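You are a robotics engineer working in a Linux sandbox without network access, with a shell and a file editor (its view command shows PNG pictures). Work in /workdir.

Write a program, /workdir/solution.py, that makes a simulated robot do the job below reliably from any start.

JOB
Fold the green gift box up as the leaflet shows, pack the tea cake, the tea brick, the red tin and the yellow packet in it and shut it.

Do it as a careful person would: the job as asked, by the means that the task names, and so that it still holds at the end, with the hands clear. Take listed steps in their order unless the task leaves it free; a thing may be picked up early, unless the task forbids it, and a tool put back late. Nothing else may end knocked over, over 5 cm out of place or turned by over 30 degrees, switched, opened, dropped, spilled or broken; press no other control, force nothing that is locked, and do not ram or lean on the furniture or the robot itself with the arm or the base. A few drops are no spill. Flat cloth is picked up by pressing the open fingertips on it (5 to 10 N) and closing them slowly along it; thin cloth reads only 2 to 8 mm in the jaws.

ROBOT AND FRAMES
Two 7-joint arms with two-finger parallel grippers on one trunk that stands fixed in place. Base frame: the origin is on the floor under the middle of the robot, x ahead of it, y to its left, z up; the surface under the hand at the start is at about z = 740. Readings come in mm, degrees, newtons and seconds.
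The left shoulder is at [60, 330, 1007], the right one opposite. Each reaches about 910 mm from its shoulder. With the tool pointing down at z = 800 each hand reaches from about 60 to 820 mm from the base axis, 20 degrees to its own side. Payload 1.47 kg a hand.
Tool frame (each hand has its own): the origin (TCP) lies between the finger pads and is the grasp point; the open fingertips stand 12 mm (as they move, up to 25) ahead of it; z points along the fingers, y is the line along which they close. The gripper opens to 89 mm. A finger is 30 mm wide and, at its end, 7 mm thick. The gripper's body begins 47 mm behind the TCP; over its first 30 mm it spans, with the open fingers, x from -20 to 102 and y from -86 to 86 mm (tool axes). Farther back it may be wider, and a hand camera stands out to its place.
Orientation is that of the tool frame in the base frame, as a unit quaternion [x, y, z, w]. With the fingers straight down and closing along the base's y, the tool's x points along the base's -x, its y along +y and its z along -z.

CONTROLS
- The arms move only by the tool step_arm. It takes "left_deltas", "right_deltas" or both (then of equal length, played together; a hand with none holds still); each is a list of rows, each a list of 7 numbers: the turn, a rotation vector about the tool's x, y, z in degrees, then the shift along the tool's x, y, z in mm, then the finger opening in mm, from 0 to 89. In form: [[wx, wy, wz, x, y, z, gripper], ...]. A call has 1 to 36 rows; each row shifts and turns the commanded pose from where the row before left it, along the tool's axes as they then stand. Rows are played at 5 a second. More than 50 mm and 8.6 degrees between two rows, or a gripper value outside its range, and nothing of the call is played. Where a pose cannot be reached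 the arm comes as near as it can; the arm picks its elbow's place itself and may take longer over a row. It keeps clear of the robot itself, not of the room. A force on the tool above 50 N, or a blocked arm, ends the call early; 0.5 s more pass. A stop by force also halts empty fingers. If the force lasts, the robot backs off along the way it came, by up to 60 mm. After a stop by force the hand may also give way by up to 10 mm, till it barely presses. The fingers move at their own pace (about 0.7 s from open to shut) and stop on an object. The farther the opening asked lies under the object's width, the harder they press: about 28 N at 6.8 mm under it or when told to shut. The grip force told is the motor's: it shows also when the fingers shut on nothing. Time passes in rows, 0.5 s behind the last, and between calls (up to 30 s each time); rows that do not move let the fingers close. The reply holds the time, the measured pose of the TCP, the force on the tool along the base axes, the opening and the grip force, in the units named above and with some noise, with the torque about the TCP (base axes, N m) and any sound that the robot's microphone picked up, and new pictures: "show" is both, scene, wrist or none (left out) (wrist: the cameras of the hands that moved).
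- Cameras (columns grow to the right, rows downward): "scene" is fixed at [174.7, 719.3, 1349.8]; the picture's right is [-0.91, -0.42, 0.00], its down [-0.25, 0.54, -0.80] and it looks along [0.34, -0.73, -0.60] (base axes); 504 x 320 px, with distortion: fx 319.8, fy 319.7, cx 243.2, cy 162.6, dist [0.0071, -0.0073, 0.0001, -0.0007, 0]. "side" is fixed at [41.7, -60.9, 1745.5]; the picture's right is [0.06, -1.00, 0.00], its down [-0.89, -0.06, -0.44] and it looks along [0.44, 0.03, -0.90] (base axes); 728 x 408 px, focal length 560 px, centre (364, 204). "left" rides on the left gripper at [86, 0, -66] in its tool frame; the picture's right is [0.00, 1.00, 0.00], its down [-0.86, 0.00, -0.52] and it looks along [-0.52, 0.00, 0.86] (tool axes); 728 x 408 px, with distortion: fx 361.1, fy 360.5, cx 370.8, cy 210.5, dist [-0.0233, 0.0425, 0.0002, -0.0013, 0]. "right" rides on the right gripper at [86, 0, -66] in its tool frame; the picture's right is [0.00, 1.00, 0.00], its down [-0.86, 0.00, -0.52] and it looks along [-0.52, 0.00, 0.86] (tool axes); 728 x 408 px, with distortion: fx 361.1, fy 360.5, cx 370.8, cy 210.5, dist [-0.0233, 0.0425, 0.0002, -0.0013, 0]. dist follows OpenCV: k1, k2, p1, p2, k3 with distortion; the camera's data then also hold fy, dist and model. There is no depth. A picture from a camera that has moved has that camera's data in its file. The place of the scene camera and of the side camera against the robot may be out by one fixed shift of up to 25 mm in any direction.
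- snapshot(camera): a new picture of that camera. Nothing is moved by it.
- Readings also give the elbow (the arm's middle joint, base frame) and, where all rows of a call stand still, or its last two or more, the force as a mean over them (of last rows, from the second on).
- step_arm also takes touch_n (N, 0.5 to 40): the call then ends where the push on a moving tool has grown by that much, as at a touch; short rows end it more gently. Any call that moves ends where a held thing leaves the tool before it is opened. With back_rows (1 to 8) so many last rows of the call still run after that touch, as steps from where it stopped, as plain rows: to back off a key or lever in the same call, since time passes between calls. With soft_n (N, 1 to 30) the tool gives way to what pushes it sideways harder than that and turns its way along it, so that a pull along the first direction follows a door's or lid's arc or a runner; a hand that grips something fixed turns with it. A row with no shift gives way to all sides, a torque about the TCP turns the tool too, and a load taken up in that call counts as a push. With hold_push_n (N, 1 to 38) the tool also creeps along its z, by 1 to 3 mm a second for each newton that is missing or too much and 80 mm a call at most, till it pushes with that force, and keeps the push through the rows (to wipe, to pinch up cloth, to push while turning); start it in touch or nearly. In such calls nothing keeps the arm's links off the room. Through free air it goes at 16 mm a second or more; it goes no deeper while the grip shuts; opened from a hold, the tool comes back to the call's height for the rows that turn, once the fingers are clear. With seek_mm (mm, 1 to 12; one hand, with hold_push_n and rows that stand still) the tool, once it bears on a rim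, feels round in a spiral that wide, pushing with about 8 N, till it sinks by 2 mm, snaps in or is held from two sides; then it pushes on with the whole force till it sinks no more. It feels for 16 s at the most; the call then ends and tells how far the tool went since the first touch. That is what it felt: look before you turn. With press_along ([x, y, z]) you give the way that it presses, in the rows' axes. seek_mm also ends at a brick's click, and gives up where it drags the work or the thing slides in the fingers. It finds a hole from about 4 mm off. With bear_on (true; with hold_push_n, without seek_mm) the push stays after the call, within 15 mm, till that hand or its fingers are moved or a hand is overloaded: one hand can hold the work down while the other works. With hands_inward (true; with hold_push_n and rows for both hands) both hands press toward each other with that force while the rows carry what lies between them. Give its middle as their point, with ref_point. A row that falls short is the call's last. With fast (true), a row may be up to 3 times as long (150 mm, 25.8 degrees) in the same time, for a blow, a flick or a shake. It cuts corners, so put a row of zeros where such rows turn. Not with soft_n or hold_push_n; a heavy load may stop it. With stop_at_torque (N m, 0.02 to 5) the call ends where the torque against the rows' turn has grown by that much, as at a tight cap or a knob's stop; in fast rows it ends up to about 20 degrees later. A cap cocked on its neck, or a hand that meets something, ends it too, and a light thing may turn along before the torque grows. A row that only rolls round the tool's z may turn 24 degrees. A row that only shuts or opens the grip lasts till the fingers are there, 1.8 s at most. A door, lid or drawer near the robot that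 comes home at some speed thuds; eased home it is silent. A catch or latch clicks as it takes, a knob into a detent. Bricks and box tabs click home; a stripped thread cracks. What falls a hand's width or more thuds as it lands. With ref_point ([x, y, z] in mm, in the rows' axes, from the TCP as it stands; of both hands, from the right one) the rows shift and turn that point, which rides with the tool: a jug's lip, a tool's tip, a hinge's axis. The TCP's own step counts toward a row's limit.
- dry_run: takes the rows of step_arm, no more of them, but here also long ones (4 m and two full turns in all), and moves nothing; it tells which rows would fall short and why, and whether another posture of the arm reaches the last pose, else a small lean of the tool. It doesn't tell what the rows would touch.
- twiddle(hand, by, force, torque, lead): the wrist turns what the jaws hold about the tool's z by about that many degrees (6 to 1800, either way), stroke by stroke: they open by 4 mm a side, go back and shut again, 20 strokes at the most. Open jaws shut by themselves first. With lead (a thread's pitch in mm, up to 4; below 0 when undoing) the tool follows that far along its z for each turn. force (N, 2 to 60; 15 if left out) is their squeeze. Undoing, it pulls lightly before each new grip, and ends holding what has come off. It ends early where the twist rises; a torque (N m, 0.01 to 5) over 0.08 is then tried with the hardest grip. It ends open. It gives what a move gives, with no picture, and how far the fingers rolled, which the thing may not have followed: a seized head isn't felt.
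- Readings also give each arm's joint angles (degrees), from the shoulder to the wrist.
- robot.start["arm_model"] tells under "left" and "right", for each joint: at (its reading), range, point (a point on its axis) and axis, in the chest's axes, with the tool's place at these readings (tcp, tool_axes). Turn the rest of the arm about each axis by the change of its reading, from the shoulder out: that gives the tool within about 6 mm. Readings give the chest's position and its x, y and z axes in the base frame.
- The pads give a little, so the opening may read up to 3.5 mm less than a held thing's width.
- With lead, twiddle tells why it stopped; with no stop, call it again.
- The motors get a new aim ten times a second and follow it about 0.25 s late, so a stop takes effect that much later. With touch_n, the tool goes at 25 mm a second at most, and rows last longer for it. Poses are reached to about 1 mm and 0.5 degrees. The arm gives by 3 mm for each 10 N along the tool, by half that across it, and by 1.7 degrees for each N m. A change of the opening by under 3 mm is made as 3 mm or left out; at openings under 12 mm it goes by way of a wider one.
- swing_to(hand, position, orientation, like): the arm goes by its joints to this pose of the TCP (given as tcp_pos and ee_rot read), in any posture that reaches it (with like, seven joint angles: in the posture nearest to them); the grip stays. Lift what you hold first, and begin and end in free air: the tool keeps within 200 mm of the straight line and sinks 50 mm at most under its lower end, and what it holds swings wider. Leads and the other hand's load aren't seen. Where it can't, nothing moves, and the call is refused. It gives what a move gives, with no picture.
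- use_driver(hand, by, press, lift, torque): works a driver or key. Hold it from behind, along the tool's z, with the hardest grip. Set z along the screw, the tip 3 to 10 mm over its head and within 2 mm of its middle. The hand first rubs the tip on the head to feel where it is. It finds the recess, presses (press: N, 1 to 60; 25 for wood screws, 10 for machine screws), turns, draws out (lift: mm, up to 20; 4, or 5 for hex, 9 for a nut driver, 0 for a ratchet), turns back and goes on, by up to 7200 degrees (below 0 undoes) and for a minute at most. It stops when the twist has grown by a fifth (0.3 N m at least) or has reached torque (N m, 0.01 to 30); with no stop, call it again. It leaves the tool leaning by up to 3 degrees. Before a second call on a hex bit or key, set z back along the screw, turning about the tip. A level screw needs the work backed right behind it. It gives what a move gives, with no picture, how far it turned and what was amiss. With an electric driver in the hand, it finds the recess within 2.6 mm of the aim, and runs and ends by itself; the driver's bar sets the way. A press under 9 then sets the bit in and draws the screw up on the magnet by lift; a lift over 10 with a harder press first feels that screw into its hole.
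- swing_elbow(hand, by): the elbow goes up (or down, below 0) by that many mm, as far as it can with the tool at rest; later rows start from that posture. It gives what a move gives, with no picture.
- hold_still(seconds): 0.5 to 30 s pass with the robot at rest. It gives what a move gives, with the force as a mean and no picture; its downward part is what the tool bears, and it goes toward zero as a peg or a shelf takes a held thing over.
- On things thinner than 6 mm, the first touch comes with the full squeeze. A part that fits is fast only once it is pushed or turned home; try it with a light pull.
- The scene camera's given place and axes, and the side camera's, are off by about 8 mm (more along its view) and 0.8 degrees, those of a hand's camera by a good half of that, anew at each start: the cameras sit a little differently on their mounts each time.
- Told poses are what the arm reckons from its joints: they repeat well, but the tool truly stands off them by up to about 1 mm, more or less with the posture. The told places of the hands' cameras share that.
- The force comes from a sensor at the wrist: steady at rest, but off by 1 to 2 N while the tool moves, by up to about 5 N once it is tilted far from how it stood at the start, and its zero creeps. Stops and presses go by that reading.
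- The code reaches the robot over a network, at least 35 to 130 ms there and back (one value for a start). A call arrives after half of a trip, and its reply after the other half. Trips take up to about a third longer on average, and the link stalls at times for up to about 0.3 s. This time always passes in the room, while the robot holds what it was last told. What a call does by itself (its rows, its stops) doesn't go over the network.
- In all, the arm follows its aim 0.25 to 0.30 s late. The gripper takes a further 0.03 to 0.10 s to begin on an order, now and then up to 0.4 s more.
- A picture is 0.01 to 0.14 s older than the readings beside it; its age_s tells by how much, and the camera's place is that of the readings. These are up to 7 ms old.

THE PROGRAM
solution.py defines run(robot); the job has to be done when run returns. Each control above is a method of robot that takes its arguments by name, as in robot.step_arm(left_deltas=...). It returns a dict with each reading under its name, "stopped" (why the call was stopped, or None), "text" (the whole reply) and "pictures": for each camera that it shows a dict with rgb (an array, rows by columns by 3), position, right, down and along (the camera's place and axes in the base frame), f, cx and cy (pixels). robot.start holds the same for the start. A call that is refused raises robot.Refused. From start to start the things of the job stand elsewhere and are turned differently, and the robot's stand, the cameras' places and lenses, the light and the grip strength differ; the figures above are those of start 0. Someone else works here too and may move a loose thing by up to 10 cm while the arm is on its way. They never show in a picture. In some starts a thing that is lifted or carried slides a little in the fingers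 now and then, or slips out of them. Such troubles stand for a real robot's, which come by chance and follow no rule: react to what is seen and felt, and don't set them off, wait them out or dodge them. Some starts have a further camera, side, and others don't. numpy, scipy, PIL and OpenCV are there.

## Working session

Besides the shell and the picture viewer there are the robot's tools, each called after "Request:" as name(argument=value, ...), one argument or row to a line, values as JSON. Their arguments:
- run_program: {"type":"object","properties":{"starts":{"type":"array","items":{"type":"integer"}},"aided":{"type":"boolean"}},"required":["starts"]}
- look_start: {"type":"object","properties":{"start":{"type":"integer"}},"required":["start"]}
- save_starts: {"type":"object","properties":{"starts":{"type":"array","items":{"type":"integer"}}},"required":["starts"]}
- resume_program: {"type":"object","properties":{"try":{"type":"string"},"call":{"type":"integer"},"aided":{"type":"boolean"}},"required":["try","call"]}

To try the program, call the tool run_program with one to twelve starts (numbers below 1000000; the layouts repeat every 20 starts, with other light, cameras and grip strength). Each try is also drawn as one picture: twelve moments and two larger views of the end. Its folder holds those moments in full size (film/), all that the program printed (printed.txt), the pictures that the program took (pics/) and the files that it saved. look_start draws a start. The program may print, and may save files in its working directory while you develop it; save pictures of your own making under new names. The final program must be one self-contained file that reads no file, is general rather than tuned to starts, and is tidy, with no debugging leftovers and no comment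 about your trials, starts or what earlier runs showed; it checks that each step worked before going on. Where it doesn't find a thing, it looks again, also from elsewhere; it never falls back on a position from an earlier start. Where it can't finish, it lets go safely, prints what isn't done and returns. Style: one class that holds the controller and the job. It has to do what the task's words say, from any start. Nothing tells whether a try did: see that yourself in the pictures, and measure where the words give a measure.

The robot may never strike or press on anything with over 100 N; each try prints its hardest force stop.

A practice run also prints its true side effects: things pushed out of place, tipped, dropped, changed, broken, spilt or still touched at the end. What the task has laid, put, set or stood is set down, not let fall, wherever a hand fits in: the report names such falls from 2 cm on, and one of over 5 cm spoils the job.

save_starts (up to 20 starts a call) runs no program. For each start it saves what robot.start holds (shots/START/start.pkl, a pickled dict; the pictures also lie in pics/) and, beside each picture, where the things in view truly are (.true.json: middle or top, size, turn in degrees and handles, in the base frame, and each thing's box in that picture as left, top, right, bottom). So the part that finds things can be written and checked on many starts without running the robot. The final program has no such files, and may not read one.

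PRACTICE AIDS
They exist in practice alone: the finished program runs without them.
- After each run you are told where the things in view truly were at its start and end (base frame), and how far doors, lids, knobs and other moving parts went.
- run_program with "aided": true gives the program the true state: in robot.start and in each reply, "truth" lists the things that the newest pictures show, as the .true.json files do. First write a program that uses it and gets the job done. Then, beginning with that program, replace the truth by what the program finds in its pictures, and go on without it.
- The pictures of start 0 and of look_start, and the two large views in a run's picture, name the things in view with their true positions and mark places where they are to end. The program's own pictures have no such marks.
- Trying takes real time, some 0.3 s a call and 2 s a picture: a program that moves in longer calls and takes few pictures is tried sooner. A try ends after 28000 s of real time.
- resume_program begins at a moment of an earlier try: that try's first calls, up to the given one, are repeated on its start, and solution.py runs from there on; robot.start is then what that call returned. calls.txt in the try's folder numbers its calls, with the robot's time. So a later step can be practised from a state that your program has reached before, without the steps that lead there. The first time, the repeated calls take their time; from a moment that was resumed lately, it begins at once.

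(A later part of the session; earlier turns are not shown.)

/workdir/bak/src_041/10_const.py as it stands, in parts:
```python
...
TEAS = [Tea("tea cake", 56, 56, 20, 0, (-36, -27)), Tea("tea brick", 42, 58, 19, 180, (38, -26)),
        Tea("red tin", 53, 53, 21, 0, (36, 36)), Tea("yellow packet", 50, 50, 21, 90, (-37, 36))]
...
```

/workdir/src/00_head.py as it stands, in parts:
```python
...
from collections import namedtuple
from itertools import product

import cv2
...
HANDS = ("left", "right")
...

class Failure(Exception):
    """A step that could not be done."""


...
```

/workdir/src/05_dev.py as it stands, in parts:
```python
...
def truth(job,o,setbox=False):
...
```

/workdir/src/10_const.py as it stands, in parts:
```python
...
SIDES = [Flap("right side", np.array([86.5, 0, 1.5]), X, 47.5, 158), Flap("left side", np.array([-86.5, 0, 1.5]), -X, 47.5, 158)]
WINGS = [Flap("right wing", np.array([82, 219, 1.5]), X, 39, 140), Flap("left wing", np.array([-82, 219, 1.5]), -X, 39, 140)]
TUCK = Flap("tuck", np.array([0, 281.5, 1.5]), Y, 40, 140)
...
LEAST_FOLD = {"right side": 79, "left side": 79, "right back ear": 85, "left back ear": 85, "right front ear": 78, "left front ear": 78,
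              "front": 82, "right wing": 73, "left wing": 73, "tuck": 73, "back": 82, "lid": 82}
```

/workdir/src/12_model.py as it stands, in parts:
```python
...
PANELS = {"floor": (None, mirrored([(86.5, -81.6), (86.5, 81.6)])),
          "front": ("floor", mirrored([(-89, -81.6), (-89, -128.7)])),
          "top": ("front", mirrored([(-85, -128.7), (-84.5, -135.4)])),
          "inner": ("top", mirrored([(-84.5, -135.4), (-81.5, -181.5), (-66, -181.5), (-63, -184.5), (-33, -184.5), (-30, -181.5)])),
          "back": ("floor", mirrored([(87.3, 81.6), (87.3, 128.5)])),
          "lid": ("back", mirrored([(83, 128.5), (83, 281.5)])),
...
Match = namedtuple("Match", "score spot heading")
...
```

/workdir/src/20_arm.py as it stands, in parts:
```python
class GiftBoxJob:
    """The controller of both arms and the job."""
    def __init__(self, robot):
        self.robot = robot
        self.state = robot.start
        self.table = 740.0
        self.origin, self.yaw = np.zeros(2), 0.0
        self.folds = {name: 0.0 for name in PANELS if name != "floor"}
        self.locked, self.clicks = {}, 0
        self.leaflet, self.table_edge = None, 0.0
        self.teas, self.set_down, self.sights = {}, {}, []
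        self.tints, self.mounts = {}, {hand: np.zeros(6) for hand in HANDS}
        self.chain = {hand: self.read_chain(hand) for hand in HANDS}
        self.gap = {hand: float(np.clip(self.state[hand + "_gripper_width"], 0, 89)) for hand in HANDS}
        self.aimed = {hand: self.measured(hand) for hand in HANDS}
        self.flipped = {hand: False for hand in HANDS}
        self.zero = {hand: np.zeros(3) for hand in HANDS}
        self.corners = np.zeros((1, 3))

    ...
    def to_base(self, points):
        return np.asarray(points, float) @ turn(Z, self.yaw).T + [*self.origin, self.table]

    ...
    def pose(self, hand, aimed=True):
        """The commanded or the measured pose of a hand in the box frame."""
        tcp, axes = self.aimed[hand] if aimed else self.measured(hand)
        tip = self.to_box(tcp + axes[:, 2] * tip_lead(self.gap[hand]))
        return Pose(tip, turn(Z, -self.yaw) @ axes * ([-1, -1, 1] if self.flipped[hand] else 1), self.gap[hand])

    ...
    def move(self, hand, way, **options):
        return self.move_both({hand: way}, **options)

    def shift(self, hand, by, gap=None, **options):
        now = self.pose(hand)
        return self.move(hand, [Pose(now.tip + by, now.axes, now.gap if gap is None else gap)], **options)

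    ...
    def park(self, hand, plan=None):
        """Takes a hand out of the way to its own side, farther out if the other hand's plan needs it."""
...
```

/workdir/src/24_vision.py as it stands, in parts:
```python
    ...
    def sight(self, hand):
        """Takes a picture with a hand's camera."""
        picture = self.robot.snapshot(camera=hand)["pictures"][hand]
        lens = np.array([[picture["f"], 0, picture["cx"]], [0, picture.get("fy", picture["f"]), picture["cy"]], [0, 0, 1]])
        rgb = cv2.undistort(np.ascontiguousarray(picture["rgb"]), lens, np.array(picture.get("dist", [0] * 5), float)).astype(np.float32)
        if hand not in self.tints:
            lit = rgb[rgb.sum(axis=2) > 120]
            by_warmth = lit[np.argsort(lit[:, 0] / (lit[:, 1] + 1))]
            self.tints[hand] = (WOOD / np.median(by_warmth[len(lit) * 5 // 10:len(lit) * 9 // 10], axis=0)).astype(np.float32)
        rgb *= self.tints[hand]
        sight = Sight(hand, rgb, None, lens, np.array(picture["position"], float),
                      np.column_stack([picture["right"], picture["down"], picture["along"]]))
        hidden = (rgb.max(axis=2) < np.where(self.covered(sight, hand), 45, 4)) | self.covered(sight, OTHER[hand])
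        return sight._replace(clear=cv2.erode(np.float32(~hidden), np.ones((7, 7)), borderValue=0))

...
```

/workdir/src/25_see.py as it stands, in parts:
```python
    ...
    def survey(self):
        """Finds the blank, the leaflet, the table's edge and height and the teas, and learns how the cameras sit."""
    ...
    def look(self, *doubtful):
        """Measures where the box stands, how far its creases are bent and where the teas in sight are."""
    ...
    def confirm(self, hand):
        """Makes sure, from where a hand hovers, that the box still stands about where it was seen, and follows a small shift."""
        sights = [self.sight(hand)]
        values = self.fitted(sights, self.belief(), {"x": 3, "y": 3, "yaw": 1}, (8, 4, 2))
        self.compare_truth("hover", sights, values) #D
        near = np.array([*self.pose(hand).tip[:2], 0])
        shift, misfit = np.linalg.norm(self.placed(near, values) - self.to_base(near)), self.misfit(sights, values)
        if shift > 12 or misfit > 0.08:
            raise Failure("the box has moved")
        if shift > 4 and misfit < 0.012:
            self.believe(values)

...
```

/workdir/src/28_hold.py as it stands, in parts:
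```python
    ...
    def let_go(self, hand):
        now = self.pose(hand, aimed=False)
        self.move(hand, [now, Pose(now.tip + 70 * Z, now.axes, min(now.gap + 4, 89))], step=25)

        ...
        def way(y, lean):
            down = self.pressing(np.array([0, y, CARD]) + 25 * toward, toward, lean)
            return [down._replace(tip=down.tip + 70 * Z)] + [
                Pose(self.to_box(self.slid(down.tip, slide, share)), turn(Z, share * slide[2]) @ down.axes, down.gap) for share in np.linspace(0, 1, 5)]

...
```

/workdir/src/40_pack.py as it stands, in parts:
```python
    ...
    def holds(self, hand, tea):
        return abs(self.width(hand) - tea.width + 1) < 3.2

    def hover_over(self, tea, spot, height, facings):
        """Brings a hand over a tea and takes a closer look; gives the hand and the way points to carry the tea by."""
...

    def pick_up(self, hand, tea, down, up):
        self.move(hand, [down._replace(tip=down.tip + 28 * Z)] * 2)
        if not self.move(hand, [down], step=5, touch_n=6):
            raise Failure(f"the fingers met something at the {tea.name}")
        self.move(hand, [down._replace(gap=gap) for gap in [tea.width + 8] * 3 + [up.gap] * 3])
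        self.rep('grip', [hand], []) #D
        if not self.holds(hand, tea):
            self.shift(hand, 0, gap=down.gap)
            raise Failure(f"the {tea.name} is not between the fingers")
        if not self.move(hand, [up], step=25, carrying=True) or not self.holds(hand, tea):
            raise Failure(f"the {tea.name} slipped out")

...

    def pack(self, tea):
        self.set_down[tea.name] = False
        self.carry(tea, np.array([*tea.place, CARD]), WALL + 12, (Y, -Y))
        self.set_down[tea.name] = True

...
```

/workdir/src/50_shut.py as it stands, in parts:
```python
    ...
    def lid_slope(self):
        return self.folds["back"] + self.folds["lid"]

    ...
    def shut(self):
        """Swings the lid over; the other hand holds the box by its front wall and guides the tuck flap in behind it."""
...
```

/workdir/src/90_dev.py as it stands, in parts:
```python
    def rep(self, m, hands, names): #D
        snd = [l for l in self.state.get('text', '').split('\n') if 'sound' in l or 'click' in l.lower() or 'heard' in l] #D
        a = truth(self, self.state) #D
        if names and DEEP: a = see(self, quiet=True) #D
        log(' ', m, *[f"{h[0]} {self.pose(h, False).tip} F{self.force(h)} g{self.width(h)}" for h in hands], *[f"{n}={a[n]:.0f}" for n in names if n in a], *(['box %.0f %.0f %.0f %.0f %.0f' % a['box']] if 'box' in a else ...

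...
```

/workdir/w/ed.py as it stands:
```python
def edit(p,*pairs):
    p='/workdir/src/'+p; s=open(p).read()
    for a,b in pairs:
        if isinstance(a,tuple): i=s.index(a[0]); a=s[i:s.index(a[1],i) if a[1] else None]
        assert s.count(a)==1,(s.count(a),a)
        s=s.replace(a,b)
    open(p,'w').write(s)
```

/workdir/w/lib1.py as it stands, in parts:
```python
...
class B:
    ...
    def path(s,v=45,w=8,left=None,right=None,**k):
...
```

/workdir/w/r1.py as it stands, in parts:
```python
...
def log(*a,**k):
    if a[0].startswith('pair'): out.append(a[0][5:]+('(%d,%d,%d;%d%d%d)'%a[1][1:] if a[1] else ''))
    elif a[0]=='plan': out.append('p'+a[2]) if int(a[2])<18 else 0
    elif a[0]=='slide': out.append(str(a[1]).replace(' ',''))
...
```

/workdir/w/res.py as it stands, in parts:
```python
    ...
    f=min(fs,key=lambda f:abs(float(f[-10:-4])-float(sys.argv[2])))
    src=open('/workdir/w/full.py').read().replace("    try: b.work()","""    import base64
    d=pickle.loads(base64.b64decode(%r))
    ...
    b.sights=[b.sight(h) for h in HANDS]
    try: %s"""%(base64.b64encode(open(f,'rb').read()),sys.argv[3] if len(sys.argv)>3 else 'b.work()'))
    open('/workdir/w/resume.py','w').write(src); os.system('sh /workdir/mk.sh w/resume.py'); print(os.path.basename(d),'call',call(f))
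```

```bash
cd /workdir; cat > src/60_job.py <<'E'

    # ---- the job

    def folded(self, *creases):
        return all(self.folds[name] >= LEAST_FOLD[name] for name in creases)

    def steps(self):
        """The steps of the job, in the leaflet's order."""
        def fold(goal, action, done, doubtful):
            def with_room():
                self.insist(Step("make room", self.make_room, self.has_room, []))
                action()

            return Step(goal, with_room, done, doubtful)

        def flap(flap):
            return fold(f"raise the {flap.name}", partial(self.raise_flap, flap), partial(self.folded, flap.name),
                        [[name] for name, (parent, _) in PANELS.items() if flap.name in (name, parent)])

        def ears(end, where):
            names = [f"{side} {where} ear" for side in ("right", "left")]
            return fold(f"turn the {where} ears in", partial(self.fold_ears, end), partial(self.folded, *names),
                        [[name] for name in ("right side", "left side", *names)])

        front = fold("lock the front wall", self.fold_front, lambda: self.locked and self.folded("front"),
                     [["front", "top", "inner"], ["right side"], ["left side"]])
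        packing = [Step(f"pack the {tea.name}", partial(self.pack, tea), partial(self.packed, tea), []) for tea in TEAS]
        # What later work may have disturbed comes up once more before the lid hides it.
        return [*map(flap, SIDES), ears(1, "back"), ears(-1, "front"), front, *map(flap, (*WINGS, TUCK)), ears(1, "back"), *packing, *packing,
                Step("lift the lid", self.lift_lid, lambda: self.lid_slope() > 11, [["back", "lid"]]),
                Step("shut the lid", self.shut, lambda: self.lid_slope() > 175 and self.folded("back"), [["back", "lid"]])]

    def insist(self, step):
        """Does a step and looks at what came of it, till the pictures show that it is done."""
        for _ in range(5):
            if step.done():
                return
            log("==", step.goal, "t=%.0f" % self.state["time_s"], "cpu=%.0f" % time.process_time()) #D
            try:
                step.action()
                self.alarms = 0
            except (Failure, self.robot.Refused) as trouble:
                print(f"Trouble while trying to {step.goal}: {trouble}.")
                self.back_off()
            self.look(*step.doubtful)
        if not step.done():
            raise Failure(f"could not {step.goal}")

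    def back_off(self):
        for hand in HANDS:
            if self.pose(hand, aimed=False).tip[2] < 150:
                self.let_go(hand)

    def work(self, first=0):
        steps = self.steps()[first:]
        try:
            if not first: #D
                self.survey()
            while steps:
                self.insist(steps[0])
                del steps[0]
            print("The box is folded, packed and shut.")
        except (Failure, self.robot.Refused) as trouble:
            print(f"Giving up: {trouble}. Not done: {'; '.join(dict.fromkeys(step.goal for step in steps))}.")
            self.back_off()
        for hand in HANDS:
            self.park(hand)
E
python3 - <<'E'
import sys; sys.path.insert(0,'/workdir/w')
from ed import edit
edit('00_head.py',("from itertools import product\n","from functools import partial\nfrom itertools import product\n"),
('''

class Failure''','''# A step of the job: what to do, how to tell that it is done and the groups of creases that it may leave at any angle.
Step = namedtuple("Step", "goal action done doubtful")


class Failure'''))
edit('20_arm.py',("self.locked, self.clicks = {}, 0\n        self.leaflet","self.locked, self.clicks, self.alarms = {}, 0, 0\n        self.leaflet"))
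edit('10_const.py',(', "tuck": 73, "back": 82, "lid": 82}',', "tuck": 73, "back": 82}'))
edit('25_see.py',('''        if shift > 12 or misfit > 0.08:
            raise Failure("the box has moved")
''','''        if max(shift / 14, misfit / 0.08) > 1 + self.alarms:
            self.alarms += 1
            raise Failure("the box seems to have moved")
'''),
('''        """Makes sure, from where a hand hovers, that the box still stands about where it was seen, and follows a small shift."""''',
'''        """Makes sure, from where a hand hovers, that the box still stands about where it was seen, and follows a small shift.

        One close picture can mislead, so each alarm, which leads to a proper look, widens what passes for the same step.
        """'''))
edit('40_pack.py',(('    def pick_up(','    def pack('),'''    def pick_up(self, hand, tea, down, grip):
        self.move(hand, [down._replace(tip=down.tip + 28 * Z)] * 2)
        if not self.move(hand, [down], step=5, touch_n=6):
            raise Failure(f"the fingers met something at the {tea.name}")
        self.move(hand, [down._replace(gap=gap) for gap in [tea.width + 8] * 3 + [grip] * 3])
        self.rep('grip', [hand], []) #D
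        if not self.holds(hand, tea):
            self.shift(hand, 0, gap=down.gap)
            raise Failure(f"the {tea.name} is not between the fingers")

    def bring(self, hand, tea, way, **options):
        """Moves a held tea; tells whether it got to the end of the way."""
        arrived = self.move(hand, way, carrying=True, **options)
        if not self.holds(hand, tea):
            raise Failure(f"the {tea.name} slipped out")
        return arrived

    def lower(self, hand, tea, placed):
        """Lowers a held tea till it stands; tells whether that is about as low as it should be."""
        if self.bring(hand, tea, [placed._replace(tip=placed.tip + 8 * Z)], step=5, touch_n=6):
            self.bring(hand, tea, [placed._replace(tip=placed.tip - 4 * Z)], step=1.5, touch_n=4)
        self.rep('down', [hand], []) #D
        return self.pose(hand, aimed=False).tip[2] < placed.tip[2] + 14

    def carry(self, tea, spot, height, facings):
        """Takes a tea at a height to a spot (box frame) and sets it down, facing one of some ways or (None) as it was.

        If something is in its way, the tea goes back to where it came from.
        """
        hand, (down, up, over, placed) = self.hover_over(tea, spot, height, facings)
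        self.pick_up(hand, tea, down, up.gap)
        seen = self.teas.pop(tea.name)
        delivered = self.bring(hand, tea, [up, over, over], step=28) and self.lower(hand, tea, placed)
        if not delivered:
            self.bring(hand, tea, [self.pose(hand)._replace(tip=np.array([*self.pose(hand).tip[:2], over.tip[2]])), up], step=28)
            placed = down._replace(gap=up.gap)
            self.lower(hand, tea, placed)
        self.shift(hand, 0, gap=tea.width + 8)
        self.shift(hand, 70 * Z, step=25)
        spin = Rotation.from_matrix(placed.axes @ down.axes.T).as_rotvec(degrees=True)[2]
        self.teas[tea.name] = Match(seen.score, self.to_base(placed.tip)[:2], seen.heading + spin)
        if not delivered:
            raise Failure(f"something is in the way of the {tea.name}")

'''))
edit('20_arm.py',("np.argsort","np.argsort")) if 0 else 0
E
cat > w/full.py <<'E'

class Tap:
    def __init__(s,r): s.r=r; s.job=None
    def __getattr__(s,n): return getattr(s.r,n)
    def snapshot(s,camera):
        o=s.r.snapshot(camera=camera); truth(s.job,o); return o
def run(robot):
    global DEEP
    DEEP='truth' in robot.start
    t=Tap(robot); b=t.job=GiftBoxJob(t); truth(b,robot.start); log('wall',time.strftime('%H:%M:%S'))
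    b.work()
    log('end t=%.0f cpu=%.0f'%(b.state['time_s'],time.process_time()),time.strftime('%H:%M:%S'))
E
sed -i 's/replace("    try: b.work()","""/replace("    b.work()","""/; s/^    try: %s"""/    %s"""/' w/res.py; sh mk.sh w/full.py; cat w/fake.py w/r1.py
```

```text
import numpy as np,pickle,json,sys
from scipy.spatial.transform import Rotation
class Fake:
    class Refused(Exception): pass
    def __init__(s,S,start):
        s.S=S; s.start=pickle.load(open(f'/workdir/shots/{start}/start.pkl','rb'))
        s.start['truth']=json.load(open(f'/workdir/shots/{start}/pics/000_side.true.json'))['things']
        s.k=S.GiftBoxJob(s); s.q={h:s.k.joints(h) for h in S.HANDS}; s.g={h:89. for h in S.HANDS}; s.t=0; s.log=[]; s.text=''
        s.cmd={h:s.k.measured(h) for h in S.HANDS}; s.issues=[]; s.watch=None
    def reply(s):
        o=dict(s.start); o['text']=s.text; o['stopped']=None; o['time_s']=s.t
        for h in s.q:
            t,a,_,_=s.k.forward(h,s.q[h][None]); o[h+'_tcp_pos']=t[0].tolist(); o[h+'_ee_rot']=Rotation.from_matrix(a[0]).as_quat().tolist()
            o[h+'_joint angles']=s.q[h].tolist(); o[h+'_gripper_width']=s.g[h]
        return o
    def note(s,kind):
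        if s.watch: s.watch(s,kind)
    def step_arm(s,left_deltas=None,right_deltas=None,**k):
        D={h:d for h,d in (('left',left_deltas),('right',right_deltas)) if d}
        for i in range(len(next(iter(D.values())))):
            for h,d in D.items():
                r=np.array(d[i]); p,a=s.cmd[h]; s.cmd[h]=p+a@r[3:6],a@Rotation.from_rotvec(r[:3],degrees=True).as_matrix(); s.g[h]=r[6]
                q,miss=s.k.solve(h,s.q[h][None],*s.cmd[h],4); s.q[h]=q[0]
                lo,hi=s.k.chain[h]['range'].T
                if miss[0]>2 or (q[0]<lo).any() or (q[0]>hi).any(): s.issues.append(('reach',h,round(float(miss[0])),q[0].round()))
            s.t+=.2; s.note('row')
        s.t+=.6
        return s.reply()
    def swing_to(s,hand,position,orientation,like):
        s.cmd[hand]=np.array(position),Rotation.from_quat(orientation).as_matrix()
        q,miss=s.k.solve(hand,np.array(like)[None],*s.cmd[hand],6)
        q0=s.q[hand]
        for u in np.linspace(0,1,10)[1:]: s.q[hand]=q0+(q[0]-q0)*u; s.note('swing')
        s.t+=3; return s.reply()
    def hold_still(s,seconds): s.t+=seconds; return s.reply()
    def snapshot(s,camera): o=s.reply(); o['pictures']={camera:{}}; return o
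import sys; sys.path.insert(0,'/workdir')
import solution as S, fake, time, pickle, numpy as np
from data import things
L=pickle.load(open('leaflets.pkl','rb'))
EDGE=dict(zip(range(20),[225,368,265,260,362,372,225,257,305,345,310,358,300,225,275,346,286,225,298,262]))
out=[]
def log(*a,**k):
    if a[0].startswith('pair'): out.append(a[0][5:]+('(%d,%d,%d;%d%d%d)'%a[1][1:] if a[1] else ''))
    elif a[0]=='plan': out.append('p'+a[2]) if int(a[2])<18 else 0
    elif a[0]=='slide': out.append(str(a[1]).replace(' ',''))
J=S.GiftBoxJob
S.log=log; J.rep=lambda *a:0; S.print=lambda *a,**k:0; J.confirm=lambda *a:0; J.sight=lambda *a:0
J.force=lambda s,h: np.array([0,0,30.])+14*getattr(s,'_out',S.Z*0)
pry=J.pry
def p2(s,hand,flap,lift):
    s._out=flap.out
    try: return pry(s,hand,flap,lift)
    finally: s._out=S.Z*0
J.pry=p2
J.spotted=lambda s,tea,*a: s.known[tea.name]
carry=J.carry
def c2(s,tea,*a):
    s.known=dict(s.teas); w=J.width; J.width=lambda *a: tea.width-1
    if a[-1][0] is None: out.append(tea.name[-4:]+'>%.0f'%np.linalg.norm(s.to_base(a[0])[:2]-s.teas[tea.name].spot))
    try: carry(s,tea,*a)
    finally: J.width=w
J.carry=c2
def job(i):
    r=fake.Fake(S,i); b=J(r); T=things(f'/workdir/shots/{i}'); t=T['green gift box']; b.expect({'x':t['centre'][0],'y':t['centre'][1],'yaw':t['yaw']}); b.leaflet=S.Match(1,*L[i]); b.table_edge=EDGE[i]
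    b.teas={tea.name:S.Match(1,np.array(T[tea.name]['centre'][:2]),T[tea.name]['yaw']) for tea in S.TEAS}
    return r,b
def check(name,r,b):
    steps=[('room',b.make_room),('sides',lambda:[b.raise_flap(f) for f in S.SIDES]),('be',lambda:b.fold_ears(1)),('fe',lambda:b.fold_ears(-1)),('front',b.fold_front),
      ('wings',lambda:[b.raise_flap(f) for f in S.WINGS]),('tuck',lambda:b.raise_flap(S.TUCK)),
      ('pack',lambda:[b.pack(tea) for tea in S.TEAS]),('shut',b.shut)]
    line=[]; t0=time.time()
    for n,f in steps:
        out.clear(); r.issues.clear()
        b.box_sights()
        try: f()
        except S.Failure as e: out.append('FAIL')
        o=[x for x in out if not (x[:2].isdigit() and int(x[:2])>=15)]
        if o or r.issues: line.append(n+' '+' '.join(o)+('!%d'%len(r.issues) if r.issues else ''))
    print(name,' | '.join(line),'%.0fs/%.0f'%(time.time()-t0,r.t),flush=True)
if __name__=='__main__':
    for i in map(int,sys.argv[1:]): check(i,*job(i))
```

```bash
cd /workdir; ls; wc -l src/*; cat mk.sh; cat w/full.py
```

```text
__pycache__
bak
mk.sh
pics
runs
shots
solution.py
src
start0
w
   63 src/00_head.py
   22 src/05_dev.py
   18 src/10_const.py
  120 src/12_model.py
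  342 src/20_arm.py
  164 src/24_vision.py
  160 src/25_see.py
  106 src/28_hold.py
  238 src/30_fold.py
  102 src/40_pack.py
   77 src/50_shut.py
   67 src/60_job.py
   23 src/90_dev.py
 1502 total
cd /workdir; cat src/[0-9]*.py "$@" > solution.py; python3 -m py_compile solution.py

class Tap:
    def __init__(s,r): s.r=r; s.job=None
    def __getattr__(s,n): return getattr(s.r,n)
    def snapshot(s,camera):
        o=s.r.snapshot(camera=camera); truth(s.job,o); return o
def run(robot):
    global DEEP
    DEEP='truth' in robot.start
    t=Tap(robot); b=t.job=GiftBoxJob(t); truth(b,robot.start); log('wall',time.strftime('%H:%M:%S'))
    b.work()
    log('end t=%.0f cpu=%.0f'%(b.state['time_s'],time.process_time()),time.strftime('%H:%M:%S'))
```

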